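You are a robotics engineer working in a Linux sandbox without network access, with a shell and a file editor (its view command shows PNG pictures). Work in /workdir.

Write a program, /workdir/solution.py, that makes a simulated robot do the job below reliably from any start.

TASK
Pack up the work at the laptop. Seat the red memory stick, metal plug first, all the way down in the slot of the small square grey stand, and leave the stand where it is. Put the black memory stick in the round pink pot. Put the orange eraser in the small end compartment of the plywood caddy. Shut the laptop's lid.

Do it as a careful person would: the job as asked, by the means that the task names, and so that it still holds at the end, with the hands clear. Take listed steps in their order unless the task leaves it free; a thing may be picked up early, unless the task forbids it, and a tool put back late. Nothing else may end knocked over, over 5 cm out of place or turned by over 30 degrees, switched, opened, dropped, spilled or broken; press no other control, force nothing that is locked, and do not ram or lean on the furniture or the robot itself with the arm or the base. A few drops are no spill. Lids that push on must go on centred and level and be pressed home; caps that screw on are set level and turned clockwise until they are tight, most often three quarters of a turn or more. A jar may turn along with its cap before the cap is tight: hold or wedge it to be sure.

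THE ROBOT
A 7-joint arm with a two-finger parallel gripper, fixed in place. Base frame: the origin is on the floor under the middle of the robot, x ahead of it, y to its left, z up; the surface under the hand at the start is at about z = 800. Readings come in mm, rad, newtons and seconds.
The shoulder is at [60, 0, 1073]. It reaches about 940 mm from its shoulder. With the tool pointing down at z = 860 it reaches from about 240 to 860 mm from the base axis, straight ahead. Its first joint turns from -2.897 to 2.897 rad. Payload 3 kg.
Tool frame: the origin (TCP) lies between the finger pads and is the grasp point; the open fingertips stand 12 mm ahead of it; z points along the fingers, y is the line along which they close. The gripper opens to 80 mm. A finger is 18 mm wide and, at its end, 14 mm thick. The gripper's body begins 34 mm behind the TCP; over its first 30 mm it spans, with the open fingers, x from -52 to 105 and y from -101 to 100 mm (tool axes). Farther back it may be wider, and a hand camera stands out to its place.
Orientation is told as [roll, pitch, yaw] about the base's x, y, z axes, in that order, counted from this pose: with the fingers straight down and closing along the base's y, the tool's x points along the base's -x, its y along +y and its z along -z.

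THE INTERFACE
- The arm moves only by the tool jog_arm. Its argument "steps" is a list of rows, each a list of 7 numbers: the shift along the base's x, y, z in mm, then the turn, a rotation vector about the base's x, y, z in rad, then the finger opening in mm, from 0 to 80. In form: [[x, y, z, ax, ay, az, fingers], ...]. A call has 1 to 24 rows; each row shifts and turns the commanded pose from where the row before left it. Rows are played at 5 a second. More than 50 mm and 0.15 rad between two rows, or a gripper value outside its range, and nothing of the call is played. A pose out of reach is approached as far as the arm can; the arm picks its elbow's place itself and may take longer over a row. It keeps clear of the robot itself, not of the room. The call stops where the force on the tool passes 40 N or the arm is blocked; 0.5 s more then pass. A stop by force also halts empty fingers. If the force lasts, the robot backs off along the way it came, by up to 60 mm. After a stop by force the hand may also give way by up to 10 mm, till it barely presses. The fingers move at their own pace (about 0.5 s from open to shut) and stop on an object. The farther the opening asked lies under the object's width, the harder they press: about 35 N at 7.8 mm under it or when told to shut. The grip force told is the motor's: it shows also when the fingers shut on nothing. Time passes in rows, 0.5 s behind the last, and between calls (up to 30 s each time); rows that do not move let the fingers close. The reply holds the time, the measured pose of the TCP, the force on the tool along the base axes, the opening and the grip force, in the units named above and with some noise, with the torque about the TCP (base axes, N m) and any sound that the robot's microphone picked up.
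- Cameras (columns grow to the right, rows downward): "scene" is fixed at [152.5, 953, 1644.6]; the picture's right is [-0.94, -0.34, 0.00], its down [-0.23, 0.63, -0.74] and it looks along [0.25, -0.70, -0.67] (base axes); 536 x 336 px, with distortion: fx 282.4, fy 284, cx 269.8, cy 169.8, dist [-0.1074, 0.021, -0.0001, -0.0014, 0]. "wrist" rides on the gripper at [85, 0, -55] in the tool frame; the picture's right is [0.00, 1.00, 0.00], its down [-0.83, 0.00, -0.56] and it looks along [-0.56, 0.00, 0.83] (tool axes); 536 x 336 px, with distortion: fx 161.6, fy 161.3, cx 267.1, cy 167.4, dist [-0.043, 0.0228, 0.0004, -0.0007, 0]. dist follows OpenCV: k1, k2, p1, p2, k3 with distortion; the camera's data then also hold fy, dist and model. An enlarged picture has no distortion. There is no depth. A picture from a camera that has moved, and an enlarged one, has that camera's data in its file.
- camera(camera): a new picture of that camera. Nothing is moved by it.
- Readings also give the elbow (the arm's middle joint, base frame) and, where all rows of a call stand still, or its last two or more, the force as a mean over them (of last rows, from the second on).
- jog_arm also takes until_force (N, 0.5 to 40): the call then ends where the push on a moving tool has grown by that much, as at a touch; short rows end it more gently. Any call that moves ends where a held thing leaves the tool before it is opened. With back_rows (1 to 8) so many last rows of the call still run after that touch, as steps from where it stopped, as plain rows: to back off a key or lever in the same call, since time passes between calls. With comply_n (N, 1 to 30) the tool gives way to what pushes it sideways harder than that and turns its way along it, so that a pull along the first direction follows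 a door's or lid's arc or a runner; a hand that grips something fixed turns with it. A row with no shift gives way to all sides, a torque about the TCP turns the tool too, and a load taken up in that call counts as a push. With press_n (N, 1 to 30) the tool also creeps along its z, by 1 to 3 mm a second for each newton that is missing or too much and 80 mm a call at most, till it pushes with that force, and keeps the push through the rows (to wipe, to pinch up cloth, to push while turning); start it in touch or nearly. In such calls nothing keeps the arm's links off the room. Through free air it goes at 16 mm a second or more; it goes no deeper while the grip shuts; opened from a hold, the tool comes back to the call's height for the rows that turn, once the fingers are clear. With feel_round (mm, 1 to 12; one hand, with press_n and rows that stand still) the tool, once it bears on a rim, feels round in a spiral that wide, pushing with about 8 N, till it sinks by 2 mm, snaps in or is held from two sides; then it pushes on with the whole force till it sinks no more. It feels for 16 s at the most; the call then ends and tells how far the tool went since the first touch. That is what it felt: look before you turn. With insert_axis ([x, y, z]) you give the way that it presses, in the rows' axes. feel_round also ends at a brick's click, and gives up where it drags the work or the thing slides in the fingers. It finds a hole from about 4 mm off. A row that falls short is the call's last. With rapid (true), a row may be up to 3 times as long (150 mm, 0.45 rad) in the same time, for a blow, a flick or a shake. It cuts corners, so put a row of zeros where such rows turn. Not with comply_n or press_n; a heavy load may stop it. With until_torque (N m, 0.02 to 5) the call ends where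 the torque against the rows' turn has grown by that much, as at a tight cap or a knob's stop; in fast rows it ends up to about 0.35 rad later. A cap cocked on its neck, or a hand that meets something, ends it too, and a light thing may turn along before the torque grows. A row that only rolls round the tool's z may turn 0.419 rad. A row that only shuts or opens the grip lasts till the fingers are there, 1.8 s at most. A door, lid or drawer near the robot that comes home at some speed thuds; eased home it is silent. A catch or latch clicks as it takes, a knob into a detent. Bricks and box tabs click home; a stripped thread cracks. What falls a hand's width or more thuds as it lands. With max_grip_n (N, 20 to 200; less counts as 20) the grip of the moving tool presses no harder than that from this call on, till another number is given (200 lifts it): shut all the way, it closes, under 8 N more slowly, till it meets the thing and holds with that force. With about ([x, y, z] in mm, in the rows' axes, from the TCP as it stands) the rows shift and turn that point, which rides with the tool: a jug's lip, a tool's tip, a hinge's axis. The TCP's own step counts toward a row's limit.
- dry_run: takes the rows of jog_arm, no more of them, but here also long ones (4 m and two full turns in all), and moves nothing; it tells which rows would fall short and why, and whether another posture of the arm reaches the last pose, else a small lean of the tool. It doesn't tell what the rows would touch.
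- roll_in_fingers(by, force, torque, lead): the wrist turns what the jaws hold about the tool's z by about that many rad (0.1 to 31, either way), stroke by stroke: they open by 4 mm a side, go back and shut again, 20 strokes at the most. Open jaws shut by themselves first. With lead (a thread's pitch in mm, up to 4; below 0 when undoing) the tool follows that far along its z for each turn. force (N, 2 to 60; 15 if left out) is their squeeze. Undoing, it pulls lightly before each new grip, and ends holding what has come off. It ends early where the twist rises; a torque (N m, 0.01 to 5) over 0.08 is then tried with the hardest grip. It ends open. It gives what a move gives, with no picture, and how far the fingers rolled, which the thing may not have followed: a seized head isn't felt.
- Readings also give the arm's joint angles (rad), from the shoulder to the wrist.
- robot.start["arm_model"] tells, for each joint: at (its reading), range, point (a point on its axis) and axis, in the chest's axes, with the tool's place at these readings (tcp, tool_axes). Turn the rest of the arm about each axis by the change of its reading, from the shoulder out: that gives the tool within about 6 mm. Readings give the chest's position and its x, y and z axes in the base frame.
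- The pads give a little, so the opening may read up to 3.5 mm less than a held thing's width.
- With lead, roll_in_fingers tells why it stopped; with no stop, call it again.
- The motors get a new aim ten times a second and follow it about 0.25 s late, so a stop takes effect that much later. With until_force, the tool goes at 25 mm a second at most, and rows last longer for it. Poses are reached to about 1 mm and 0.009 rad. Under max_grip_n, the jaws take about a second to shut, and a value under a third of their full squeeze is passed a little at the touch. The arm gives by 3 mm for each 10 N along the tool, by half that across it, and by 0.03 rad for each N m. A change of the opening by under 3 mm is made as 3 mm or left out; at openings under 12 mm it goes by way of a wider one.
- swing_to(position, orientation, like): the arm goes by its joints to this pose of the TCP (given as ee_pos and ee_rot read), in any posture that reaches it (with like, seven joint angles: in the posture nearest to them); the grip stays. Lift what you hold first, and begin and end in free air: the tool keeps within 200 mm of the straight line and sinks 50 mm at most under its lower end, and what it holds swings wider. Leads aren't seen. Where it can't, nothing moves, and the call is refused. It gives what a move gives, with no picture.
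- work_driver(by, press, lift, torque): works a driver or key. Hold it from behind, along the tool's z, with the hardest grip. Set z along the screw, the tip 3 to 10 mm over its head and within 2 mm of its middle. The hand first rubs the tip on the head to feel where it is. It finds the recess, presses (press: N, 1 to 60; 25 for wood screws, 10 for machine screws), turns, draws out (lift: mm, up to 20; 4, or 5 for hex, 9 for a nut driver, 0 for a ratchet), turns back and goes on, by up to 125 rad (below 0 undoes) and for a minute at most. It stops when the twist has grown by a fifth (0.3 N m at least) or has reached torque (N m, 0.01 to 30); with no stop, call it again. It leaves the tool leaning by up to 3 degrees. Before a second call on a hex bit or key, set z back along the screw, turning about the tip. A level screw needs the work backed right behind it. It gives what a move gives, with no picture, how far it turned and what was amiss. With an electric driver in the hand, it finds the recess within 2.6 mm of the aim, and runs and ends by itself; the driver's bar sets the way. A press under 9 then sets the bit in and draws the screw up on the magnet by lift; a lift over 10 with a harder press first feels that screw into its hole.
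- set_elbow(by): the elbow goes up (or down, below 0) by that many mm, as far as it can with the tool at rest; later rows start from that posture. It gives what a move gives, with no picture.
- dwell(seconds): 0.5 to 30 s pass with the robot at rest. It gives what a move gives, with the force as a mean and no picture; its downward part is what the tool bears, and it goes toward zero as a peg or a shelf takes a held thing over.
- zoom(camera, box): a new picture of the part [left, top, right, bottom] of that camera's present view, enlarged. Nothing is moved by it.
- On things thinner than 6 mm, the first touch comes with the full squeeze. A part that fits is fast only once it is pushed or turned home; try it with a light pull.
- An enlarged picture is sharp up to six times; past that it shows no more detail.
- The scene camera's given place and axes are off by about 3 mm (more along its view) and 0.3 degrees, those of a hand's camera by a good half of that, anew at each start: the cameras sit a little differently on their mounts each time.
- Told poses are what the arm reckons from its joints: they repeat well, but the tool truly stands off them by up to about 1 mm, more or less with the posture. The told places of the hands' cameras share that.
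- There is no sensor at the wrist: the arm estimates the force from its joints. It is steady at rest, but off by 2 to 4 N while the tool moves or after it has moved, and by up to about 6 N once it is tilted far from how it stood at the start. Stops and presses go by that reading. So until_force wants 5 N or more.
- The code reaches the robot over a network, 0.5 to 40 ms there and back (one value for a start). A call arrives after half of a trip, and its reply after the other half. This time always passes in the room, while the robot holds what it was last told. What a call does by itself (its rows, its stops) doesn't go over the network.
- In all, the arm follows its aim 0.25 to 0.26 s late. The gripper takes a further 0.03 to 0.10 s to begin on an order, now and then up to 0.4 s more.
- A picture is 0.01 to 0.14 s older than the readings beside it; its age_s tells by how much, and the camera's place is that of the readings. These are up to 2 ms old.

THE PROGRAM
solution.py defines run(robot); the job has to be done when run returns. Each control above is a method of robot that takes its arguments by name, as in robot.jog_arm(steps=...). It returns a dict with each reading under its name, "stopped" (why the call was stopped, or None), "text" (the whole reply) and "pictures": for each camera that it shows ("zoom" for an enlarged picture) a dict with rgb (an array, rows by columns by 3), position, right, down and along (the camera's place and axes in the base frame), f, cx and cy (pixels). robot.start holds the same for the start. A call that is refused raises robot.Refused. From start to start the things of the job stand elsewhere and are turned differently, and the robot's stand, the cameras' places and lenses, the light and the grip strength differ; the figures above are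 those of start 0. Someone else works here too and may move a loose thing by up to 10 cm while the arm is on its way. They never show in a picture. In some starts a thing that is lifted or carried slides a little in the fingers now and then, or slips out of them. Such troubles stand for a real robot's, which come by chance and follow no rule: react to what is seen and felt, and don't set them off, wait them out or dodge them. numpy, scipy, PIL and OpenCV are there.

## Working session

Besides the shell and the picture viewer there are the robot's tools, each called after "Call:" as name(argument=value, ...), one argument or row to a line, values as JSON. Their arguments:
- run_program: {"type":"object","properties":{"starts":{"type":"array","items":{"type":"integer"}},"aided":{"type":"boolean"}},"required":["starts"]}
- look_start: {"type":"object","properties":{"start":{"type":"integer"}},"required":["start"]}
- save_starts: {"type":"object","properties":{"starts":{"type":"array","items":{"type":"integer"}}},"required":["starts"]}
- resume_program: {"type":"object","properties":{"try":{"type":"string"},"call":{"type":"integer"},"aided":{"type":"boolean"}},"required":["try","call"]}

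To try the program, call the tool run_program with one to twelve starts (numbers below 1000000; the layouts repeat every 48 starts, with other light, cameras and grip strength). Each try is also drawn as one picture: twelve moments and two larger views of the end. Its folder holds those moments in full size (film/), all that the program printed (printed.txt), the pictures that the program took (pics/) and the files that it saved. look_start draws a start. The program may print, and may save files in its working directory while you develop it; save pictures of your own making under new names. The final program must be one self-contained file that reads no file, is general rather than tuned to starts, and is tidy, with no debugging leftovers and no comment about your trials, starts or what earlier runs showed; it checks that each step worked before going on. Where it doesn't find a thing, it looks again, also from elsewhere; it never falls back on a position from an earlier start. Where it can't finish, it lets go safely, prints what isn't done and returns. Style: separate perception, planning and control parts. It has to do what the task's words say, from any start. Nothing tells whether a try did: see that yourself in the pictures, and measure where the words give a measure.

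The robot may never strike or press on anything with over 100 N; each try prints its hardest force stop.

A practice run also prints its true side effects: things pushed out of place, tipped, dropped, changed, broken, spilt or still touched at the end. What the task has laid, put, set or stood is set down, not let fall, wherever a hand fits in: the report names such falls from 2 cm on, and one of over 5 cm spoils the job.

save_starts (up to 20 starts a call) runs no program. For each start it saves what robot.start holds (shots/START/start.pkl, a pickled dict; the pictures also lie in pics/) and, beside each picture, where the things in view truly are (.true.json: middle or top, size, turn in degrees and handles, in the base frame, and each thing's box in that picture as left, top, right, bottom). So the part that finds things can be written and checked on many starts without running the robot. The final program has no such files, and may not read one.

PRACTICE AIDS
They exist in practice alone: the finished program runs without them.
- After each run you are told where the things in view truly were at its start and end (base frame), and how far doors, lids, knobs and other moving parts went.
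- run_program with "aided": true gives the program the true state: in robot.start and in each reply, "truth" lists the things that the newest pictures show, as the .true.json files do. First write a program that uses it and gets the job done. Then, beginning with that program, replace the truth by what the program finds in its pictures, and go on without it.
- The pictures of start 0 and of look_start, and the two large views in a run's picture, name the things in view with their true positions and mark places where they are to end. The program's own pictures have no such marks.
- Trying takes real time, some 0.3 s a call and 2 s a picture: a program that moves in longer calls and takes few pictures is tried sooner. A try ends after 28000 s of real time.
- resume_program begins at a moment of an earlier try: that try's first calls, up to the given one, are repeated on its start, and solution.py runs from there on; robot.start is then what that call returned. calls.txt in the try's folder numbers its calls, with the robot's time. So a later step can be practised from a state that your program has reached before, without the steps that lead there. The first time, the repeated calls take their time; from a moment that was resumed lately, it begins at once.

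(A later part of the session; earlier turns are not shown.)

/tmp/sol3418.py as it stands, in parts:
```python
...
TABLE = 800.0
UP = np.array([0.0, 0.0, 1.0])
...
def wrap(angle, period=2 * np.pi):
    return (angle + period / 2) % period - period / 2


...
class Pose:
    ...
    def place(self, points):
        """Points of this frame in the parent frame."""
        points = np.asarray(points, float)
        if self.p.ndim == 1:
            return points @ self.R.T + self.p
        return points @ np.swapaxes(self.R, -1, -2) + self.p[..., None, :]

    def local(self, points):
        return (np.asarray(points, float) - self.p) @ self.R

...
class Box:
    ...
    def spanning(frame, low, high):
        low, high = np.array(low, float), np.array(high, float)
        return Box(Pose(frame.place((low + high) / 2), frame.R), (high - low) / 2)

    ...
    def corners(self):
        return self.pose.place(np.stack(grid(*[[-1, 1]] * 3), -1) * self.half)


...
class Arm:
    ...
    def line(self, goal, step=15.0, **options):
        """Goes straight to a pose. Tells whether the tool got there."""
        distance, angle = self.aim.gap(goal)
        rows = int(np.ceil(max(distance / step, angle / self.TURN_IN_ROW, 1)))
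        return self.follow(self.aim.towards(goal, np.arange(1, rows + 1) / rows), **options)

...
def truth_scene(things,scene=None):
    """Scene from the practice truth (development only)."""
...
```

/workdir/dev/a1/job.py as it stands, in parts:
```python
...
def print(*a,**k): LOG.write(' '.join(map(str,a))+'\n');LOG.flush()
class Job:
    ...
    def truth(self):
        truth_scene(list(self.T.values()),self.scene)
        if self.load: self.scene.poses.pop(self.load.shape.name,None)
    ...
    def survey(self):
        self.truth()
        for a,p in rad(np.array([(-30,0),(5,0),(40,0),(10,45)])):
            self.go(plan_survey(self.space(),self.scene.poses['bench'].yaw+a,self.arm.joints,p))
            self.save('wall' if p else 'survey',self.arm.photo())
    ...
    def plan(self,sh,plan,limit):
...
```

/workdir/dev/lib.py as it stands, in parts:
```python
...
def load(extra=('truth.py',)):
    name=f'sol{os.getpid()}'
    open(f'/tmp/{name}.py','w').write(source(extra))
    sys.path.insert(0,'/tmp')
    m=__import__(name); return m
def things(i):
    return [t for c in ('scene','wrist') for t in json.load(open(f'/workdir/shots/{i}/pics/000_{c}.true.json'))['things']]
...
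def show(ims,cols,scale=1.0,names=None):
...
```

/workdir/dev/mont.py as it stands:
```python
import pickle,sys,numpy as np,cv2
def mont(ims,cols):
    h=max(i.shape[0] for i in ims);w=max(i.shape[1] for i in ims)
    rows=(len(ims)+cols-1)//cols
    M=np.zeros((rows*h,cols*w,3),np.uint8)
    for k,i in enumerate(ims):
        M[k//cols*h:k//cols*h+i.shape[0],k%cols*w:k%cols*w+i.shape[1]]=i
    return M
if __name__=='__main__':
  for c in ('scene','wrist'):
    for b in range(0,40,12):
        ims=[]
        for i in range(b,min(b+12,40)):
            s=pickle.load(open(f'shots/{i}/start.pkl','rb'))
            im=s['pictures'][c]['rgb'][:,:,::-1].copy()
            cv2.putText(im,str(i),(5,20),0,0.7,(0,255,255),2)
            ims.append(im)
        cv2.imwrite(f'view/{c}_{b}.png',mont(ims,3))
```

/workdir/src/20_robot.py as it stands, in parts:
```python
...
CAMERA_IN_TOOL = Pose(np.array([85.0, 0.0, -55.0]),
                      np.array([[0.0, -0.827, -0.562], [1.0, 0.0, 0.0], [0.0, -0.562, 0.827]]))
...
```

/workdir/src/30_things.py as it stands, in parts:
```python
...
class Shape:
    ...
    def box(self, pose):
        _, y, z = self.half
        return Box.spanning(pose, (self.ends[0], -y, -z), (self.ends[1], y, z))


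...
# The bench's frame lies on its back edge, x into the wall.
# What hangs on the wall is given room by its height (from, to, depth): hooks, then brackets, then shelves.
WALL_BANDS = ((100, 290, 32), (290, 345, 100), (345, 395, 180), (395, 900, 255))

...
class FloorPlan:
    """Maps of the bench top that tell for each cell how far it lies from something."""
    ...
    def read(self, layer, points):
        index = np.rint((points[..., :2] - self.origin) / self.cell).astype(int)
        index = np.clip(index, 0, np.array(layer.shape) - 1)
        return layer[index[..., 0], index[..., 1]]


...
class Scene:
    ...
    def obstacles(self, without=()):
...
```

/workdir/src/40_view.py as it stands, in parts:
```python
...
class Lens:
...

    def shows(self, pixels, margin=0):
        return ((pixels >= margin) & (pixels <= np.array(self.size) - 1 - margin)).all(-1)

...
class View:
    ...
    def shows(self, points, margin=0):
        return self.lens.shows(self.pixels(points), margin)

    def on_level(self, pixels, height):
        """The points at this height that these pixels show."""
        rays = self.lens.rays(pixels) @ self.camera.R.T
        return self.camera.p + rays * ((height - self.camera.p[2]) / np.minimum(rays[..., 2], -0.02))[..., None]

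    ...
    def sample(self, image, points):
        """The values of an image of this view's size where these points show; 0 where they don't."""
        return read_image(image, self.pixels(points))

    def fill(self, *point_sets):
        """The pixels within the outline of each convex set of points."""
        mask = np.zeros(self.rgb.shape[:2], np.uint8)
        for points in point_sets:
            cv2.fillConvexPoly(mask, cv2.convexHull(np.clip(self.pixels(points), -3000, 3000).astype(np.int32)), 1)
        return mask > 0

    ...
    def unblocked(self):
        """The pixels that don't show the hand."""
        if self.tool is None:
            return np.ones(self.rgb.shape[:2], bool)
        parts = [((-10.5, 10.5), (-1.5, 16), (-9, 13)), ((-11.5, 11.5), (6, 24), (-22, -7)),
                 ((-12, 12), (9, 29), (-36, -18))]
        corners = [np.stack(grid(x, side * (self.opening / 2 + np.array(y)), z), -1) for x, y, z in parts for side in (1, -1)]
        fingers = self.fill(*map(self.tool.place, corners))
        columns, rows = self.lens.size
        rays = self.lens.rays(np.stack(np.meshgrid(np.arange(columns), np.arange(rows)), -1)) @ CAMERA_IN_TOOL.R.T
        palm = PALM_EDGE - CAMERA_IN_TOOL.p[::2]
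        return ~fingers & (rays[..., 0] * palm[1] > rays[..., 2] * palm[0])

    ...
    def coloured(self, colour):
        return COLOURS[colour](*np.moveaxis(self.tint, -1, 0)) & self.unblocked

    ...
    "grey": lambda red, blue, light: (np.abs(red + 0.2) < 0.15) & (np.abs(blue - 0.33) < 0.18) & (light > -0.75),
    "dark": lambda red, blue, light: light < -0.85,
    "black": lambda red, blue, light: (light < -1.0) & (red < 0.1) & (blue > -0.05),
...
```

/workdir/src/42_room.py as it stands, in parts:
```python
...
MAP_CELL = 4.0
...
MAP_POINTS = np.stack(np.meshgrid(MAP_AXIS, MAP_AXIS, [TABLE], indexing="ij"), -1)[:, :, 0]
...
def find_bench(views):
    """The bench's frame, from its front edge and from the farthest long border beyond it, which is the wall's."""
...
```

```bash
cd /workdir && cat dev/a1/job.py dev/truth.py dev/lib.py dev/mk.py dev/p2.py dev/pv.py
```

```text
import pickle,time
LOG=open('log.txt','w')
def print(*a,**k): LOG.write(' '.join(map(str,a))+'\n');LOG.flush()
class Job:
    def __init__(self, robot):
        self.arm, self.scene, self.load = Arm(robot), Scene(), None
        self.robot=robot;self.T={};self.n=0;self.clock=0;self.note(robot.start)
        call=self.arm._call
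        def wrapped(control,**kw):
            q0=self.arm.joints
            try: r=call(control,**kw)
            except NoWay:
                q1=np.array(kw['like']);Q=q0+np.linspace(0,1,11)[:,None]*(q1-q0)
                print('  REFUSED',q0.round(2),q1.round(2),self.arm.tool.p,np.round(kw['position']),'gap',self.space().clearance(Q).round(0));raise
            self.note(r)
            if control=='swing_to':
                q1=np.array(kw['like']);Q=q0+np.linspace(0,1,11)[:,None]*(q1-q0)
                open('swings.txt','a').write(f"{q0.round(2)} {q1.round(2)} {np.round(kw['position'])} got {(self.arm.joints-q1).round(2)} gap {self.space().clearance(Q).min():.0f} t {self.clock}\n")
            if r.get('stopped') and 'as much as was asked' not in r['stopped']: print('  STOP',control,r['stopped'][:150],r.get('ft_force'))
            extra=[k for k in r if k not in KNOWN+('taken','stops so far') and 'times;' not in k and 'stopped in' not in k]
            if extra: print('  extra',{k:r[k] for k in extra})
            if r.get('pictures'): self.pic=list(r['pictures'].values())[0]
            return r
        self.arm._call=wrapped
    def note(self,r):
        self.clock=r.get('clock',self.clock)
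        t=r.get('truth')
        if t:
            for x in (t['things'] if isinstance(t,dict) else t):
                o=self.T.get(x['name'])
                if o and norm(np.array(o['centre'])-x['centre'])>8 and not (self.load and (self.load.shape.name,x['name']) in (('red stick','red memory stick'),('black stick','memory stick'),('eraser','eraser'))) and 'lid' not in x['name'] and 'lead' not in x['name']:
                    print(f"  MOVED {x['name']} {o['centre']}->{x['centre']} t={self.clock} tcp={self.arm.tool.p}")
                self.T[x['name']]=x
    def truth(self):
        truth_scene(list(self.T.values()),self.scene)
        if self.load: self.scene.poses.pop(self.load.shape.name,None)
    def save(self,tag,view):
        self.n+=1
        pickle.dump(dict(tag=tag,pic=self.pic,tool=(self.arm.tool.p,self.arm.tool.R),width=self.arm.width,truth=dict(self.T),
             load=self.load and (self.load.shape.name,self.load.in_tool.p,self.load.in_tool.R,self.load.width)),open(f'v{self.n:03d}_{tag}.pkl','wb'))
        self.truth()
    def say(self,*a): print(f'[{self.clock:.0f}]',*a,flush=True)
    def space(self,without=()): return Space(self.scene,self.arm.opening,self.load,without)
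    def go(self,reach):
        way=self.space().route(self.arm.joints,reach.joints)
        for q in way: self.arm.swing(q)
        self.arm.line(reach.entry) if self.arm.aim.gap(reach.entry)[0]>.5 else None
    def survey(self):
        self.truth()
        for a,p in rad(np.array([(-30,0),(5,0),(40,0),(10,45)])):
            self.go(plan_survey(self.space(),self.scene.poses['bench'].yaw+a,self.arm.joints,p))
            self.save('wall' if p else 'survey',self.arm.photo())
    def inspect(self,name,tag='look'):
        for k in range(3):
            pose=self.scene.poses[name]
            target,dist,radius=dict(caddy=(pose.place([40,0,66]),[260,320],190),laptop=(pose.place([-70,0,60]),[380,440],260)).get(name,(pose.p,[200,240],65))
            self.go(plan_look(self.space([name]) if name not in('laptop','caddy') else self.space(),target,dist,self.arm.joints))
            self.save(tag+'_'+name.split()[0],self.arm.close_up(target,radius))
            if norm(self.scene.poses[name].p-pose.p)<15: return self.scene.poses[name]
    def confirm(self,name,radius=45,point=None):
        pose=self.scene.poses[name]
        self.save('near_'+name.split()[0],self.arm.close_up(pose.p if point is None else point,radius))
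        if norm(self.scene.poses[name].p-pose.p)>4: raise NoWay('it has been moved')
    def held(self):
        l=self.load
        self.save('held_'+l.shape.name.split()[0],self.arm.close_up((self.arm.tool@l.in_tool).place(l.shape.middle),38))
        t=self.T[{'red stick':'red memory stick','black stick':'memory stick'}.get(l.shape.name,'eraser')]
        off=self.arm.tool.local(t['centre'])-l.in_tool.place(l.shape.middle)
        self.say('held off',off.round(1),'tilt',t['tilt'],'w',self.arm.width) if norm(off)>1.5 else None
        if self.arm.width<l.width-4: self.load=None;self.truth();raise NoWay('it slipped')
        if norm(off)>2: l.in_tool.p=l.in_tool.p+off
    def pick(self,pick,load):
        self.arm.set_opening(open_for(load.width));self.go(pick);self.confirm(load.shape.name)
        if not self.arm.line(pick.tool,step=6,until_force=8):
            short=norm(self.arm.tool.p-pick.tool.p);self.say('touch',short.round(1))
            if short>3.5: self.arm.line(pick.entry);raise NoWay('the hand met something')
            self.arm.shift(1.2*UP)
        self.arm.set_opening(0);self.load=load;self.scene.poses.pop(load.shape.name)
        self.arm.line(pick.entry);self.held()
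    def release(self,reach,opening):
        self.arm.set_opening(opening);self.load=None
        self.arm.line(reach.entry,step=8,until_force=10) or self.say('retreat touched')
    def set_down(self,reach):
        self.go(reach);self.held()
        self.arm.line(reach.tool.shifted(6*UP),step=8,until_force=8)
        self.arm.shift(-14*UP,step=1,until_force=5)
        self.say('set down at',(self.arm.tool.p-reach.tool.p).round(1))
        name=self.load.shape.name;pose=self.arm.tool@self.load.in_tool
        self.release(reach,open_for(self.load.width));self.scene.poses[name]=pose
    def plan(self,sh,plan,limit):
        for k in range(2):
            self.inspect(sh.name)
            if sh is RED_STICK and self.scene.poses[sh.name].R[2,0]<-.9: return None
            try:
                tr=plan(self.scene,self.arm.joints)
                if tr.cost<limit or k: return tr
            except NoWay:
                if k: raise
            self.say('relocate',sh.name)
            tr=plan_relocation(self.scene,sh,self.arm.joints);self.pick(tr.pick,tr.load);self.set_down(tr.place)
    def red(self):
        sh=RED_STICK;sc=self.scene
        for k in range(4):
            tr=self.plan(sh,plan_red_upright,22)
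            if tr is None: break
            self.pick(tr.pick,tr.load);self.set_down(tr.place)
        self.inspect('stand')
        tr=plan_red_into_stand(sc,self.arm.joints);place=tr.place
        self.pick(tr.pick,tr.load);self.go(place);self.held();self.confirm('stand')
        arm=self.arm;fix=np.zeros(3)
        def off(): return (np.array(self.T['red memory stick']['centre'])-self.T['memory stick stand']['centre'])
        arm.line(place.tool.shifted(16*UP),step=8)
        for d in [(0,0),(0,0),(0,.6),(0,-.6),(.6,0),(-.6,0),(.6,.6),(-.6,.6),(.6,-.6),(-.6,-.6),(0,1.2),(0,-1.2),(1.2,0),(-1.2,0)]:
            self.save('hover',arm.close_up(sc.poses['stand'].p,36))
            goal=arm.tool.p+sc.poses['stand'].R@np.r_[d,0]-off()
            for k in range(6):
                e=(goal-arm.tool.p)*[1,1,0]
                if norm(e)<.2: break
                arm.shift(.8*e)
            arm.shift(-9*UP,step=1,until_force=6)
            z=arm.tool.p[2]-place.tool.p[2]
            self.save('touch',arm.close_up(sc.poses['stand'].p,36))
            self.say('try',d,'err',e.round(1),k,'z',z.round(1),arm.force,'true',sc.poses['stand'].R.T@off().round(2),self.T['red memory stick']['tilt'],self.T['red memory stick']['yaw'],self.T['memory stick stand']['yaw'])
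            if off()[2]<8+25-1.2: break
            arm.shift(3*UP)
        for f in (12,22,32,39):
            arm.shift(-14*UP,step=1,until_force=f);z=(arm.tool.p-place.tool.p).round(1);F=arm.force
            self.save('push',arm.close_up(sc.poses['stand'].p,36));self.say('push',f,z,F,off())
        self.release(place,open_for(16));self.save('seated',arm.close_up(sc.poses['stand'].p+15*UP,45))
        self.say('seated',self.T['red memory stick'],self.T['memory stick stand']['centre'])
        self.inspect('stand','after')
    def put(self,sh,where,plan,replan,extra,limit):
        sc=self.scene
        self.inspect(where);tr=self.plan(sh,plan,limit);load,place=tr.load,tr.place
        th=place.tool@load.in_tool
        self.say('plan',sh.name,'gap',round(place.clearance,1),'mid',th.place(sh.middle).round(0),'low',th.place(sh.outline()[:,:3])[:,2].min().round(0),'tilt',np.degrees(np.arccos(-place.tool.R[2,2])).round(0),'pick tilt',np.degrees(np.arccos(-tr.pick.tool.R[2,2])).round(0))
        before=load.in_tool.p.copy()
        self.pick(tr.pick,load);self.go(place);self.held()
        if norm(load.in_tool.p-before)>2:
            place=replan(sc,load,self.arm.joints);self.go(place)
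        self.confirm(where,*((60,sc.poses[where].p+45*UP) if where=='pot' else (110,sc.poses[where].place([115,0,66]))))
        if not self.arm.line(place.tool,step=6,until_force=8): self.say('touch',(self.arm.tool.p-place.tool.p).round(1),self.arm.force)
        self.say('place err',(self.arm.tool.p-place.tool.p).round(1),self.arm.joints.round(2))
        self.release(place,load.width+extra)
        self.inspect(where,'after')
    def lid(self):
        sc,arm=self.scene,self.arm
        self.inspect('laptop');reach,side=plan_shut_lid(sc,arm.joints)
        arm.set_opening(0);self.go(reach);arm.line(reach.tool,until_force=10)
        for a,b in ((107,80),(80,50),(50,20),(20,5)):
            ok=arm.follow(lid_arc(sc.poses['laptop'],side,reach.tool.R,rad(np.linspace(a,b,9)[1:])))
            if not ok: self.say('lid',b,ok,arm.force,self.T['laptop lid']['now'])
        arm.shift(-30*UP,step=1.5,until_force=14);self.say('pressed',arm.tool.p,arm.force)
        arm.shift(60*UP);self.inspect('laptop','after');self.say(self.T['laptop lid']['now'])
KNOWN=('stopped','text','clock','ee_pos','ee_rot','ft_force','wrist_torque','width','grip_force','joint angles','elbow',"joints allow a turn about the tool's z of",'chest position','chest axes','truth','pictures','mean force')
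def run(robot):
    j=Job(robot);j.survey()
    for name,step in (('red',j.red),('black',lambda:j.put(BLACK_STICK,'pot',plan_black_into_pot,plan_into_pot,8,22)),
        ('eraser',lambda:j.put(ERASER,'caddy',plan_eraser_into_caddy,plan_into_caddy,7,20)),('lid',j.lid)):
        for k in range(3):
            try: step();break
            except NoWay as e:
                j.say('NOWAY',name,e)
                if j.load:
                    try: j.set_down(plan_lay_down(j.scene,j.load,j.arm.joints))
                    except NoWay as e: j.say('no lay',e);return
def truth_scene(things,scene=None):
    """Scene from the practice truth (development only)."""
    scene=scene or Scene();T={t['name']:t for t in things};P=scene.poses
    for n,sh in (('red memory stick',RED_STICK),('memory stick',BLACK_STICK)):
        if n in T:
            t=T[n];R=turn_z(rad(t['yaw']+90))@(np.eye(3) if t['tilt']>45 else PLUG_DOWN)
            P[sh.name]=Pose(np.array(t['centre'])-R@sh.middle,R)
    if 'eraser' in T:
        t=T['eraser'];R=turn_z(rad(t['yaw']));P['eraser']=Pose(np.array(t['centre'])-R@ERASER.middle,R)
    for n,k,z in (('memory stick stand','stand',816),('printed pot','pot',800),('plywood caddy','caddy',800)):
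        if n in T: P[k]=Pose.flat(*T[n]['centre'][:2],z,rad(T[n]['yaw']))
    if 'laptop lid' in T:
        L=T['laptop lid'];P['laptop']=Pose.flat(*L['pivot'],np.arctan2(-L['axis'][0],L['axis'][1]));scene.lid_angle=rad(L['now'])
        P['bench']=P['laptop']@Pose.flat(385,0,-12,0)
        if scene.plan is None:
            scene.wall_fittings=[Box.spanning(P['laptop'],(350,380,110),(385,462,192))]+[Box.spanning(P['bench'],(-d,575,a),(0,2000,b)) for a,b,d in WALL_BANDS[1:]]
            o=np.array([-500.,-900]);x,y=np.meshgrid(o[0]+5*np.arange(340),o[1]+5*np.arange(420),indexing='ij')
            u,v,_=np.moveaxis(P['laptop'].local(np.stack([x,y,0*x],-1)),-1,0)
            flat=((abs(u-36)<120)&(abs(v-442)<123))|((abs(u-50)<120)&(abs(v-820)<123));low=((abs(u+3)<50)&(abs(v-617)<35))
            tall=(u>175)&(v>570)&(u<385)
            D=lambda m:5*ndimage.distance_transform_edt(~m)
            scene.plan=FloorPlan(o,5.,D(flat|low|tall|(u<-337)|(u>385)),[(D(low),838.),(D(tall),905.),(D((v<-450)&(u>-250)),1400.)])
    return scene
import glob,sys,pickle,json,os
def source(extra=()):
    return ''.join(open(f).read() for f in sorted(glob.glob('/workdir/src/*.py'))+['/workdir/dev/'+e for e in extra])
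def load(extra=('truth.py',)):
    name=f'sol{os.getpid()}'
    open(f'/tmp/{name}.py','w').write(source(extra))
    sys.path.insert(0,'/tmp')
    m=__import__(name); return m
def things(i):
    return [t for c in ('scene','wrist') for t in json.load(open(f'/workdir/shots/{i}/pics/000_{c}.true.json'))['things']]
def start(i): return pickle.load(open(f'/workdir/shots/{i}/start.pkl','rb'))
def sample(S,f):
    d=pickle.load(open(f,'rb'));V=S.View(d['pic'],S.Pose(*d['tool']),d['width']);V.d=d;V.name=f.split('start')[-1][:-4]
    if 'truth' in d: V.sc=S.truth_scene(list(d['truth'].values()))
    return V
def show(ims,cols,scale=1.0,names=None):
    import cv2; from mont import mont
    o=[]
    for k,i in enumerate(ims):
        i=cv2.resize(i[:,:,::-1].copy(),None,fx=scale,fy=scale,interpolation=cv2.INTER_AREA if scale<1 else cv2.INTER_CUBIC)
        if names: cv2.putText(i,str(names[k]),(3,12),0,.42,(255,0,255),1)
        o.append(i)
    h=max(i.shape[0] for i in o);w=max(i.shape[1] for i in o)
    o=[cv2.copyMakeBorder(i,0,h-i.shape[0],0,w-i.shape[1],0) for i in o]
    cv2.imwrite('/workdir/view/a.png',mont(o,cols))
import sys; sys.path.insert(0,'/workdir/dev')
from lib import *
open('/workdir/solution.py','w').write(source(sys.argv[1:]))
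from lib import *; S=load(); import numpy as np,time
def err(b,t): return (round(np.degrees(S.wrap(b.yaw-t.yaw)),1),round(float(-b.local(t.place([0,300,0]))[0]),1)) if b else None
def start_views(i):
    s=start(i);T=S.Pose(np.array(s['ee_pos']),S.Rotation.from_euler('xyz',s['ee_rot']).as_matrix()@S.TOOL_DOWN)
    return [S.View(s['pictures']['scene']),S.View(s['pictures']['wrist'],T)]
if __name__=='__main__':
    t=time.time();print([err(S.find_bench(start_views(i)),S.truth_scene(things(i)).poses['bench']) for i in range(40)],time.time()-t)
    for r in sorted(glob.glob('../runs/01[03]_*')):
        Vs=[sample(S,f) for f in sorted(glob.glob(r+'/v*survey.pkl')+glob.glob(r+'/v*wall.pkl'))]
        print(r,err(S.find_bench(Vs),Vs[-1].sc.poses['bench']))
import sys,cv2,pickle,os
sys.path.insert(0,'/workdir/dev')
from mont import mont
cols=int(sys.argv[1]); sc=float(sys.argv[2]);ims=[]
for f in sys.argv[3:]:
    i=pickle.load(open(f,'rb'))['pic']['rgb'][:,:,::-1].copy()
    i=cv2.resize(i,(int(536*sc),int(332*sc)),interpolation=cv2.INTER_CUBIC if sc>1 else cv2.INTER_AREA)
    cv2.putText(i,f.split('start')[-1][:-4],(3,12),0,.42,(255,0,255),1);ims.append(i)
cv2.imwrite('/workdir/view/a.png',mont(ims,cols))
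```

```bash
cd /workdir && ls runs/013_start7 | head -80 && python3 dev/pv.py 2 1.4 runs/013_start7/v00[1-4]*.pkl
```

```text
calls.txt
film
film.png
log.txt
pics
printed.txt
solution.py
swings.txt
v001_survey.pkl
v002_survey.pkl
v003_survey.pkl
v004_wall.pkl
v005_look_red.pkl
v006_near_red.pkl
v007_held_red.pkl
v008_held_red.pkl
v009_look_red.pkl
v010_look_stand.pkl
v011_near_red.pkl
v012_held_red.pkl
v013_held_red.pkl
v014_near_stand.pkl
v015_hover.pkl
v016_touch.pkl
v017_push.pkl
v018_push.pkl
v019_push.pkl
v020_push.pkl
v021_seated.pkl
v022_after_stand.pkl
v023_look_pot.pkl
v024_look_black.pkl
v025_near_black.pkl
v026_held_black.pkl
v027_look_pot.pkl
v028_look_black.pkl
v029_near_black.pkl
v030_held_black.pkl
v031_held_black.pkl
v032_near_pot.pkl
v033_after_pot.pkl
v034_look_caddy.pkl
v035_look_eraser.pkl
v036_near_eraser.pkl
v037_held_eraser.pkl
v038_held_eraser.pkl
v039_look_eraser.pkl
v040_near_eraser.pkl
v041_held_eraser.pkl
v042_held_eraser.pkl
v043_near_caddy.pkl
v044_after_caddy.pkl
v045_look_laptop.pkl
v046_after_laptop.pkl
```

View /workdir/view/a.png

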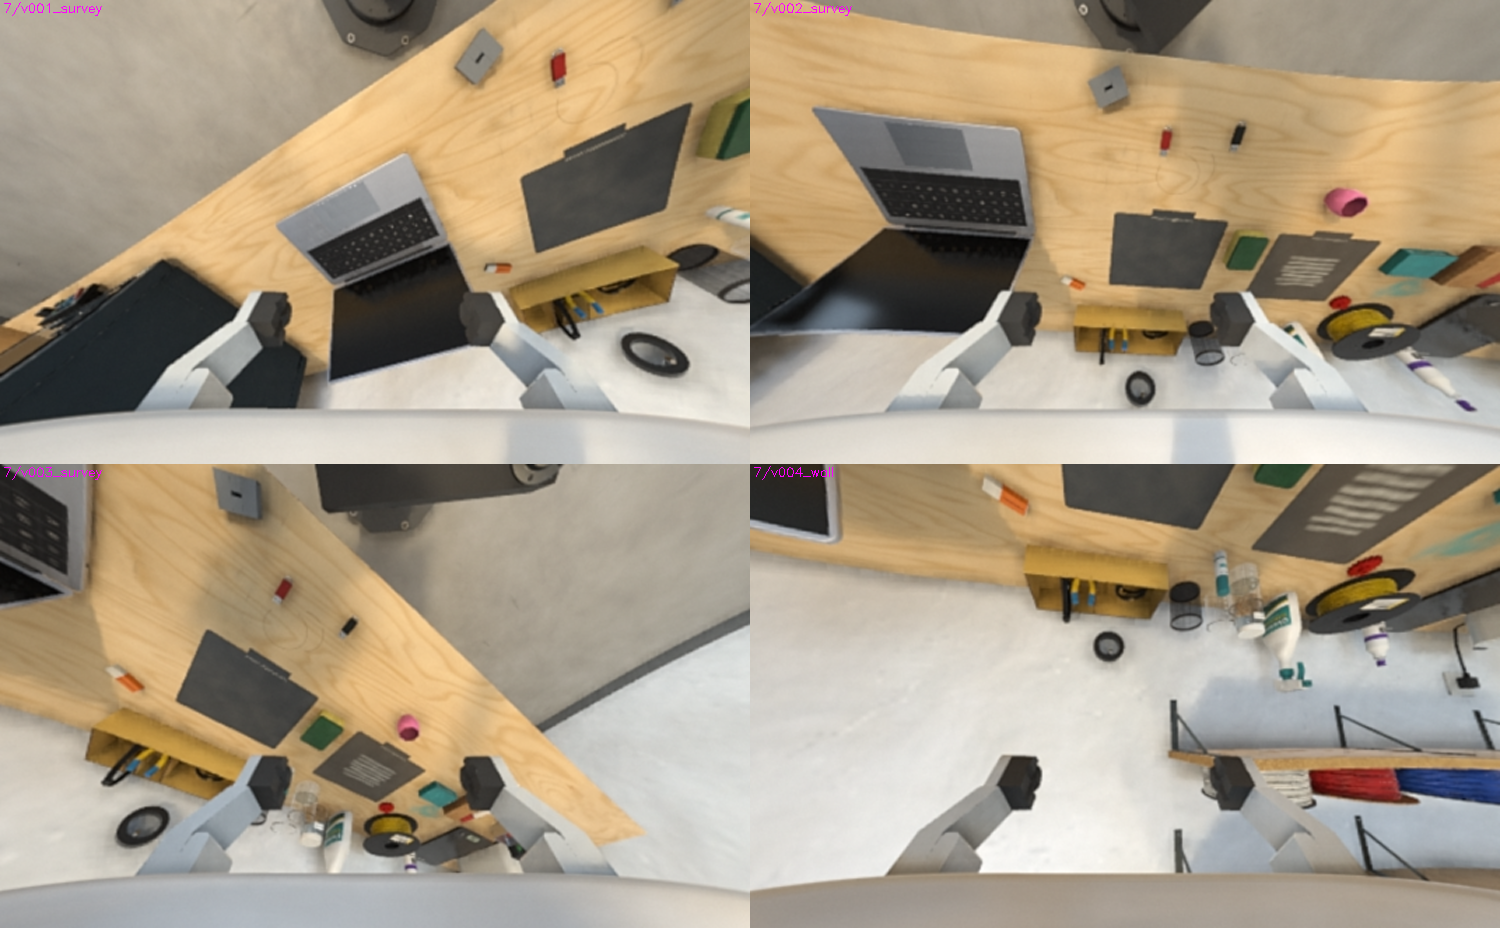

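```bash
cd /workdir/dev && export OMP_NUM_THREADS=1 OPENBLAS_NUM_THREADS=1 && cat > t14.py <<'E'
from lib import *; S=load(); import numpy as np
R={}
for i in range(40):
    sc=S.truth_scene(things(i));L=sc.poses['laptop']
    for n,p in sc.poses.items():
        R.setdefault(n,[]).append(np.r_[L.local(p.p)[:2],np.degrees(S.wrap(p.yaw-L.yaw))])
for n,a in R.items():
    a=np.array(a);print(n,len(a),a.min(0).round(0),a.max(0).round(0))
print(np.array(R['caddy']).round(0).tolist())
print(sorted({t['name'] for i in range(40) for t in things(i)}))
import cv2
im=np.full((900,1500,3),255,np.uint8)
col={'red stick':(0,0,255),'black stick':(0,0,0),'eraser':(0,140,255),'stand':(128,128,128),'pot':(255,0,255),'caddy':(0,160,160)}
P=lambda u,v:(int(v+500),int(450-u))
for n,c in col.items():
    for u,v,_ in R[n]: cv2.circle(im,P(u,v),6,c,-1)
cv2.rectangle(im,P(0,-155),P(-218,155),(0,0,0));cv2.line(im,P(385,-500),P(385,1000),(0,0,0));cv2.line(im,P(-337,-500),P(-337,1000),(0,0,0))
cv2.rectangle(im,P(36-120,442-123),P(156,565),(0,0,0));cv2.rectangle(im,P(-53,582),P(47,652),(0,160,0));cv2.circle(im,P(198,636),12,(255,0,0));cv2.circle(im,P(327,617),40,(255,0,0))
cv2.imwrite('../view/a.png',cv2.resize(im,None,fx=.7,fy=.7,interpolation=cv2.INTER_AREA))
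E
python3 t14.py
```

```text
red stick 40 [-220.  396.    0.] [-218.  397.    0.]
black stick 40 [-239.  516.    0.] [-238.  517.    0.]
eraser 40 [-174.  191. -178.] [251. 393. 178.]
stand 40 [-308.  195. -172.] [ 99. 502. 177.]
pot 40 [-307.  414. -177.] [-103.  810.  179.]
caddy 40 [ 227.  187. -109.] [312. 409. 106.]
laptop 40 [0. 0. 0.] [0. 0. 0.]
bench 40 [385.  -0.   0.] [385.   0.   0.]
[[276.0, 250.0, -88.0], [310.0, 387.0, -90.0], [306.0, 282.0, 89.0], [312.0, 387.0, -90.0], [310.0, 387.0, -90.0], [310.0, 387.0, -90.0], [256.0, 293.0, 93.0], [311.0, 386.0, -90.0], [311.0, 387.0, -90.0], [312.0, 387.0, -90.0], [253.0, 369.0, -88.0], [227.0, 187.0, -2.0], [250.0, 349.0, 101.0], [312.0, 387.0, -90.0], [312.0, 387.0, -90.0], [272.0, 387.0, 95.0], [278.0, 319.0, -87.0], [312.0, 387.0, -90.0], [311.0, 386.0, -90.0], [303.0, 387.0, -96.0], [246.0, 401.0, 94.0], [288.0, 248.0, -90.0], [312.0, 387.0, -90.0], [267.0, 385.0, 89.0], [281.0, 247.0, 80.0], [272.0, 312.0, 82.0], [279.0, 385.0, -99.0], [249.0, 243.0, -83.0], [310.0, 387.0, -90.0], [266.0, 345.0, -75.0], [311.0, 387.0, -90.0], [235.0, 278.0, -93.0], [311.0, 387.0, -90.0], [276.0, 352.0, 106.0], [267.0, 378.0, 104.0], [269.0, 399.0, -109.0], [250.0, 290.0, 95.0], [259.0, 334.0, -100.0], [291.0, 409.0, -89.0], [281.0, 334.0, 90.0]]
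['clean print sheet', 'coiled usb lead', 'eraser', 'full white filament spool', 'glue stick', 'laptop', 'laptop lid', 'memory stick', 'memory stick stand', 'pliers handle', 'plywood caddy', 'printed pot', 'red memory stick', 'small pliers', 'sponge']
```

View /workdir/view/a.png

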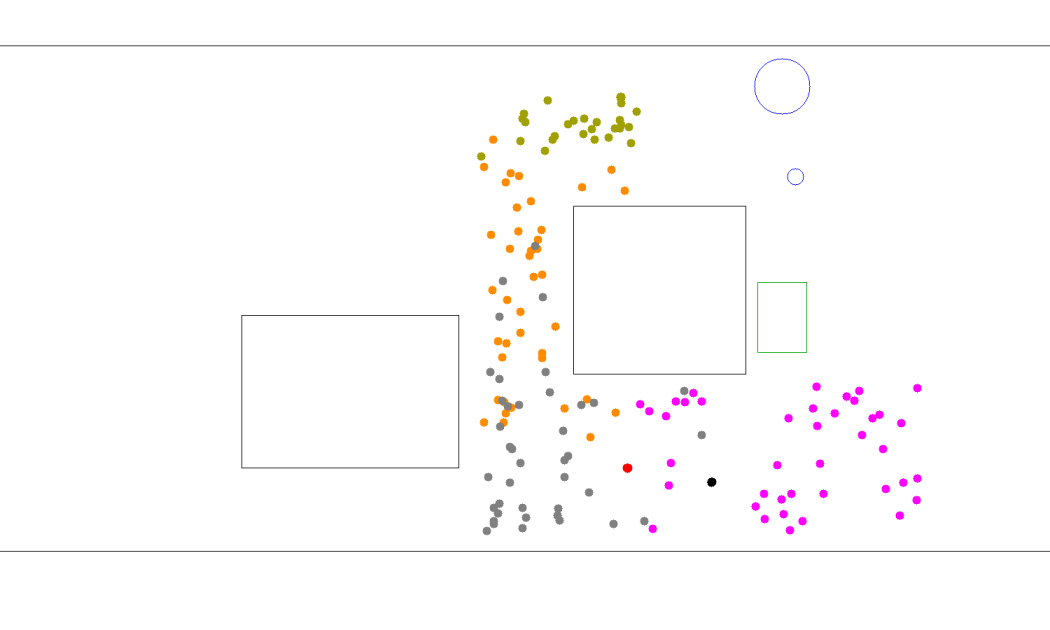

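```bash
cd /workdir && export OMP_NUM_THREADS=1 OPENBLAS_NUM_THREADS=1 && cat >> src/42_room.py <<'E'


def backgrounds(views, scene):
    """For each view the pixels that show bare bench, bare wall, or a thing whose outline is known."""
    known = [Box(box.pose, box.half + 8).corners() for box in scene.obstacles(without=["bench"])]
    return [(view.bare_wood | ndimage.binary_erosion(view.coloured("wall")) | view.fill(*known)) & view.unblocked
            for view in views]


def shown_in_any(views, masks, points):
    return np.any([view.sample(mask, points) > 0.5 for view, mask in zip(views, masks)], 0)


def patches_wider_than(cells, width):
    size = 2 * int(width / MAP_CELL / 2) + 1
    return ndimage.maximum_filter(ndimage.minimum_filter(cells, size), size)


def map_bench(views, scene):
    """A floor plan. Wide dark patches are flat sheets and what else lies about is low, but for bulky things
    and those that line the wall: they count as tall as far up as they hide the background."""
    bench, behind = scene.poses["bench"], backgrounds(views, scene)
    from_wall = -bench.local(MAP_POINTS)[..., 0]
    bare = shown_in_any(views, [view.bare_wood for view in views], MAP_POINTS)
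    dark = shown_in_any(views, [view.coloured("dark") for view in views], MAP_POINTS) & ~bare
    sheets = patches_wider_than(ndimage.binary_closing(dark, iterations=5), 130)
    standing = ~shown_in_any(views, behind, MAP_POINTS) & (from_wall > 0) & (from_wall < bench.p[:2] @ bench.R[:2, 0] - 150)
    kinds = [(patches_wider_than(standing & ~ndimage.binary_dilation(sheets, iterations=3), 20), 40)]
    for height, top, width, depth in ((50, 110, 12, 230), (130, 280, 12, 230), (280, 600, 120, np.inf)):
        standing &= ~shown_in_any(views, behind, MAP_POINTS + height * UP)
        kinds.append((patches_wider_than(standing & (from_wall < depth), width), top))

    def distance_to(cells):
        return MAP_CELL * cv2.distanceTransform((~cells).astype(np.uint8), cv2.DIST_L2, 5)

    return FloorPlan(MAP_POINTS[0, 0, :2], MAP_CELL, distance_to(patches_wider_than(~bare, 8)),
                     [(distance_to(cells), TABLE + top) for cells, top in kinds])


def map_wall(views, scene):
    """Boxes round all that hangs on the wall, and before the parts of it that no view shows."""
    bench, behind, boxes = scene.poses["bench"], backgrounds(views, scene), []
    along = np.arange(-1000, 1000, MAP_CELL)
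    for low, high, top, depth in WALL_BANDS:
        heights = np.arange(low, high, MAP_CELL)
        points = bench.place(np.stack(np.meshgrid([0.0], along, heights, indexing="ij"), -1)[0])
        covered = patches_wider_than(~shown_in_any(views, behind, points), 8)
        stretches, _ = ndimage.label(ndimage.maximum_filter1d(covered.any(1), 7))
        for (span,) in ndimage.find_objects(stretches):
            rows = heights[covered[span].any(0)]
            boxes.append(Box.spanning(bench, (-depth, along[span][0] + 8, rows[0]),
                                      (0, along[span][-1] - 8, min(rows[-1] + MAP_CELL, top) if top == high else top)))
    return boxes
E
python3 - <<'E'
import re
p='/workdir/src/30_things.py';s=open(p).read()
s=s.replace("""# What hangs on the wall is given room by its height (from, to, depth): hooks, then brackets, then shelves.
WALL_BANDS = ((100, 290, 32), (290, 345, 100), (345, 395, 180), (395, 900, 255))""","""# What hangs on the wall is given room by the height at which it is seen (from, to, room up to, depth):
# hooks, then brackets, then shelves.
WALL_BANDS = ((110, 290, 290, 66), (290, 345, 345, 100), (345, 395, 395, 180), (395, 450, 900, 255))""")
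open(p,'w').write(s)
p='/workdir/src/40_view.py';s=open(p).read()
s=s.replace('''    "dark": lambda''','''    "wall": lambda red, blue, light: (np.abs(red + 0.25) < 0.22) & (np.abs(blue - 0.38) < 0.26) & (light > -0.6),
    "dark": lambda''')
open(p,'w').write(s)
p='/workdir/dev/truth.py';s=open(p).read()
s=s.replace("(350,380,110),(385,462,192))]+[Box.spanning(P['bench'],(-d,575,a),(0,2000,b)) for a,b,d in WALL_BANDS[1:]]","(319,376,98),(385,466,196))]+[Box.spanning(P['bench'],(-d,575,a),(0,2000,b)) for a,_,b,d in WALL_BANDS[1:]]")
open(p,'w').write(s)
E
cat > dev/p9.py <<'E'
from lib import *; S=load(); import numpy as np,time,cv2
ims=[];names=[]
for r in sorted(glob.glob('../runs/'+(sys.argv[1] if len(sys.argv)>1 else '01[03]_*')))[:8]:
    Vs=[sample(S,f) for f in sorted(glob.glob(r+'/v*survey.pkl')+glob.glob(r+'/v*wall.pkl'))]
    sc=Vs[-1].sc;L=sc.poses['laptop'];sc.wall_fittings=[];sc.poses['bench']=S.find_bench(Vs);t=time.time()
    pl=S.map_bench(Vs,sc);bx=S.map_wall(Vs,sc);print(r,round(time.time()-t,1))
    print('  ',[tuple(np.r_[L.local(b.corners()).min(0)[1:],L.local(b.corners()).max(0)[1:]][[0,2,1,3]].round().astype(int)+[0,0,12,12]) for b in bx].__repr__().replace('np.int64',''))
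    u,v=np.meshgrid(np.arange(420,-400,-4.),np.arange(-700,1100,4.),indexing='ij');P=L.place(np.stack([u,v,0*u],-1))
    im=np.full(u.shape+(3,),255,np.uint8);im[pl.read(pl.to_covered,P)==0]=200
    for (l,top),c in zip(pl.layers,[(0,200,0),(0,0,255),(255,128,0),(200,0,0)]): im[pl.read(l,P)==0]=c
    for b in sc.obstacles(['bench']):
        q=L.local(b.corners());cv2.polylines(im,[cv2.convexHull(np.c_[(q[:,1]+700)/4,(420-q[:,0])/4].astype(np.int32))],True,(0,0,0))
    ims.append(im);names.append(r[-10:])
show(ims,3,1.0,names)
E
cd dev && python3 p9.py
```

```text
../runs/010_start0 1.1
   [((-906), (1074), (110), (290)), ((-906), (1074), (290), (345)), ((-906), (1074), (345), (395)), ((-906), (1074), (395), (900))]
../runs/010_start1 0.9
   [((-609), (1371), (110), (290)), ((-609), (1371), (290), (345)), ((-609), (1371), (345), (395)), ((-609), (1372), (395), (900))]
../runs/010_start2 0.8
   [((-511), (1470), (110), (290)), ((-511), (1470), (290), (345)), ((-511), (1470), (345), (395)), ((-511), (1471), (395), (900))]
../runs/013_start12 0.5
   [((-708), (-356), (110), (290)), ((384), (464), (114), (194)), ((932), (1040), (166), (234)), ((-708), (-340), (290), (345)), ((580), (604), (306), (345)), ((1116), (1140), (294), (345)), ((-708), (-328), (345), (395)), ((580), (600), (345), (395)), ((1112), (1140), (345), (395)), ((-708), (-312), (395), (900)), ((88), (220), (407), (900)), ((584), (604), (395), (900)), ((660), (828), (411), (900)), ((1112), (1144), (395), (900))]
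../runs/013_start3 0.6
   [((-561), (-104), (110), (290)), ((375), (456), (114), (194)), ((931), (1048), (158), (234)), ((-561), (-92), (290), (345)), ((583), (608), (298), (345)), ((1123), (1156), (294), (345)), ((-561), (-76), (345), (395)), ((579), (608), (345), (395)), ((1119), (1152), (345), (395)), ((-561), (-63), (395), (900)), ((271), (389), (407), (900)), ((579), (609), (395), (900)), ((635), (657), (419), (900)), ((695), (901), (411), (900)), ((1119), (1157), (395), (900)), ((1315), (1421), (395), (900))]
../runs/013_start5 0.5
   [((-511), (-54), (110), (290)), ((373), (454), (114), (198)), ((925), (1030), (174), (234)), ((-511), (-42), (290), (345)), ((581), (602), (306), (345)), ((1121), (1150), (298), (345)), ((-511), (-30), (345), (395)), ((585), (606), (345), (395)), ((1121), (1146), (345), (395)), ((-511), (-13), (395), (900)), ((317), (435), (407), (900)), ((581), (603), (395), (900)), ((797), (955), (411), (900)), ((1121), (1147), (395), (900)), ((1369), (1391), (423), (900))]
../runs/013_start7 0.5
   [((-660), (-260), (110), (290)), ((380), (464), (114), (194)), ((936), (1056), (158), (238)), ((-660), (-248), (290), (345)), ((584), (604), (294), (345)), ((1120), (1148), (294), (345)), ((-660), (-232), (345), (395)), ((580), (604), (345), (395)), ((1120), (1148), (345), (395)), ((-660), (-219), (395), (900)), ((156), (277), (411), (900)), ((580), (609), (395), (900)), ((680), (849), (411), (900)), ((1116), (1149), (395), (900))]
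```

View /workdir/view/a.png

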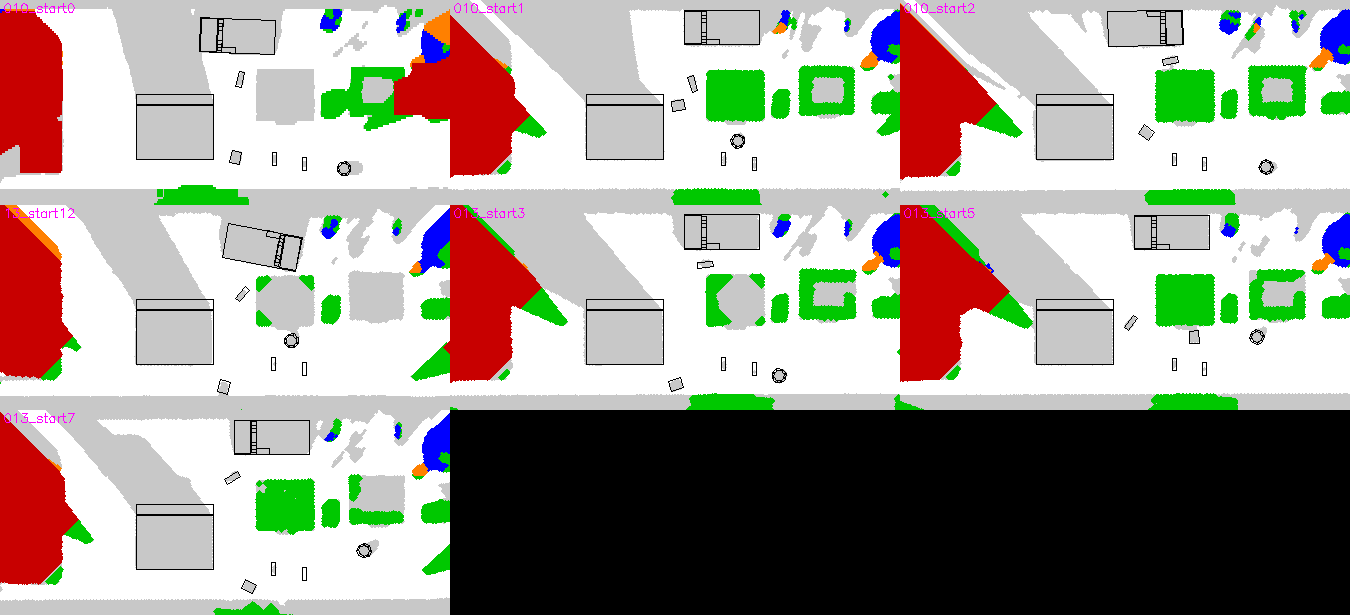

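```bash
cd /workdir && export OMP_NUM_THREADS=1 OPENBLAS_NUM_THREADS=1 && python3 - <<'E'
p='/workdir/src/42_room.py';s=open(p).read()
a=s.index('def patches_wider_than');b=s.index('def map_wall')
s=s[:a]+'''def distance_to(cells):
    return MAP_CELL * cv2.distanceTransform((~cells).astype(np.uint8), cv2.DIST_L2, 5)


def wider_than(cells, width):
    """The parts of a map's patches that are at least this wide."""
    return cells & (distance_to(distance_to(~cells) > width / 2) < 0.75 * width)


def map_bench(views, scene):
    """A floor plan. Wide dull patches are flat sheets and what else lies about is low, but for bulky things
    and those that line the wall: they count as tall as far up as they hide the background."""
    behind, from_wall = backgrounds(views, scene), -scene.poses["bench"].local(MAP_POINTS)[..., 0]
    bare = shown_in_any(views, [view.bare_wood for view in views], MAP_POINTS)
    dull = shown_in_any(views, [view.coloured("dull") for view in views], MAP_POINTS) & ~bare
    sheets = wider_than(ndimage.binary_fill_holes(dull), 130)
    standing = ~shown_in_any(views, behind, MAP_POINTS) & (from_wall > 0) & (from_wall < np.percentile(from_wall[bare], 98))
    kinds = [(wider_than(standing & ~sheets, 24), 40)]
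    for height, top, width, depth in ((50, 110, 12, 230), (130, 280, 12, 230), (280, 600, 160, np.inf)):
        standing &= ~shown_in_any(views, behind, MAP_POINTS + height * UP)
        kinds.append((wider_than(standing & (from_wall < depth), width), top))
    return FloorPlan(MAP_POINTS[0, 0, :2], MAP_CELL, distance_to(wider_than(~bare, 8)),
                     [(distance_to(cells), TABLE + top) for cells, top in kinds])


'''+s[b:].replace('patches_wider_than','wider_than')
open(p,'w').write(s)
p='/workdir/src/40_view.py';s=open(p).read()
s=s.replace('''    "dark": lambda''','''    "dull": lambda red, blue, light: (np.abs(red + 0.2) < 0.25) & (np.abs(blue - 0.33) < 0.3),
    "dark": lambda''')
open(p,'w').write(s)
E
cd dev && python3 p9.py | cut -c1-10 >/dev/null
```

```text
/tmp/sol3614.py:763: RuntimeWarning: overflow encountered in multiply
  return MAP_CELL * cv2.distanceTransform((~cells).astype(np.uint8), cv2.DIST_L2, 5)
```

View /workdir/view/a.png

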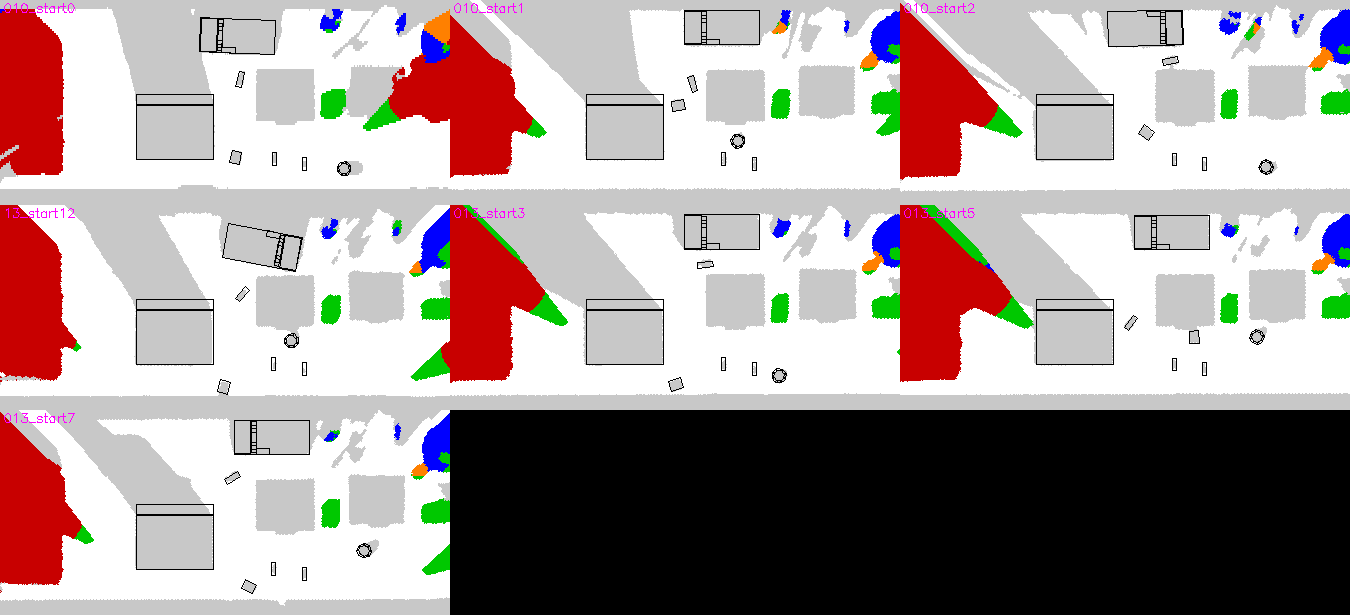

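```bash
cd /workdir && export OMP_NUM_THREADS=1 OPENBLAS_NUM_THREADS=1 && python3 - <<'E'
p='/workdir/src/42_room.py';s=open(p).read()
a=s.index('def backgrounds');b=s.index('def shown_in_any')
s=s[:a]+'''def background(view, scene):
    """The pixels that show bare bench, bare wall, or a thing whose outline is known."""
    known = [Box(box.pose, box.half + 8).corners() for box in scene.obstacles(without=["bench"])]
    past_bench = scene.poses["bench"].local(view.on_level(view.lens.all_pixels(), TABLE))[..., 0] > -15
    bare_wall = ndimage.binary_erosion(view.coloured("wall")) & past_bench
    return (view.bare_wood | bare_wall | view.fill(*known)) & view.unblocked


'''+s[b:]
s=s.replace("behind, from_wall = backgrounds(views, scene), -scene.poses[\"bench\"].local(MAP_POINTS)[..., 0]","behind = [background(view, scene) for view in views]\n    from_wall = -scene.poses[\"bench\"].local(MAP_POINTS)[..., 0]")
s=s.replace('bench, behind, boxes = scene.poses["bench"], backgrounds(views, scene), []','bench, behind, boxes = scene.poses["bench"], [background(view, scene) for view in views], []')
s=s.replace("return MAP_CELL * cv2.distanceTransform((~cells).astype(np.uint8), cv2.DIST_L2, 5)","return MAP_CELL * np.minimum(cv2.distanceTransform((~cells).astype(np.uint8), cv2.DIST_L2, 5), len(cells))")
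s=s.replace("((50, 110, 12, 230), (130, 280, 12, 230)","((40, 110, 8, 230), (130, 280, 16, 230)")
open(p,'w').write(s)
p='/workdir/src/40_view.py';s=open(p).read()
s=s.replace('''    def shows(self, pixels, margin=0):
        return ((pixels''','''    def all_pixels(self):
        return np.stack(np.meshgrid(*map(np.arange, self.size)), -1)

    def shows(self, pixels, margin=0):
        return ((pixels''')
s=s.replace('''        columns, rows = self.lens.size
        rays = self.lens.rays(np.stack(np.meshgrid(np.arange(columns), np.arange(rows)), -1)) @ CAMERA_IN_TOOL.R.T
''','''        rays = self.lens.rays(self.lens.all_pixels()) @ CAMERA_IN_TOOL.R.T
''')
open(p,'w').write(s)
E
cd dev && python3 p9.py | cut -c1-10 >/dev/null
```

```text
(no output)
```

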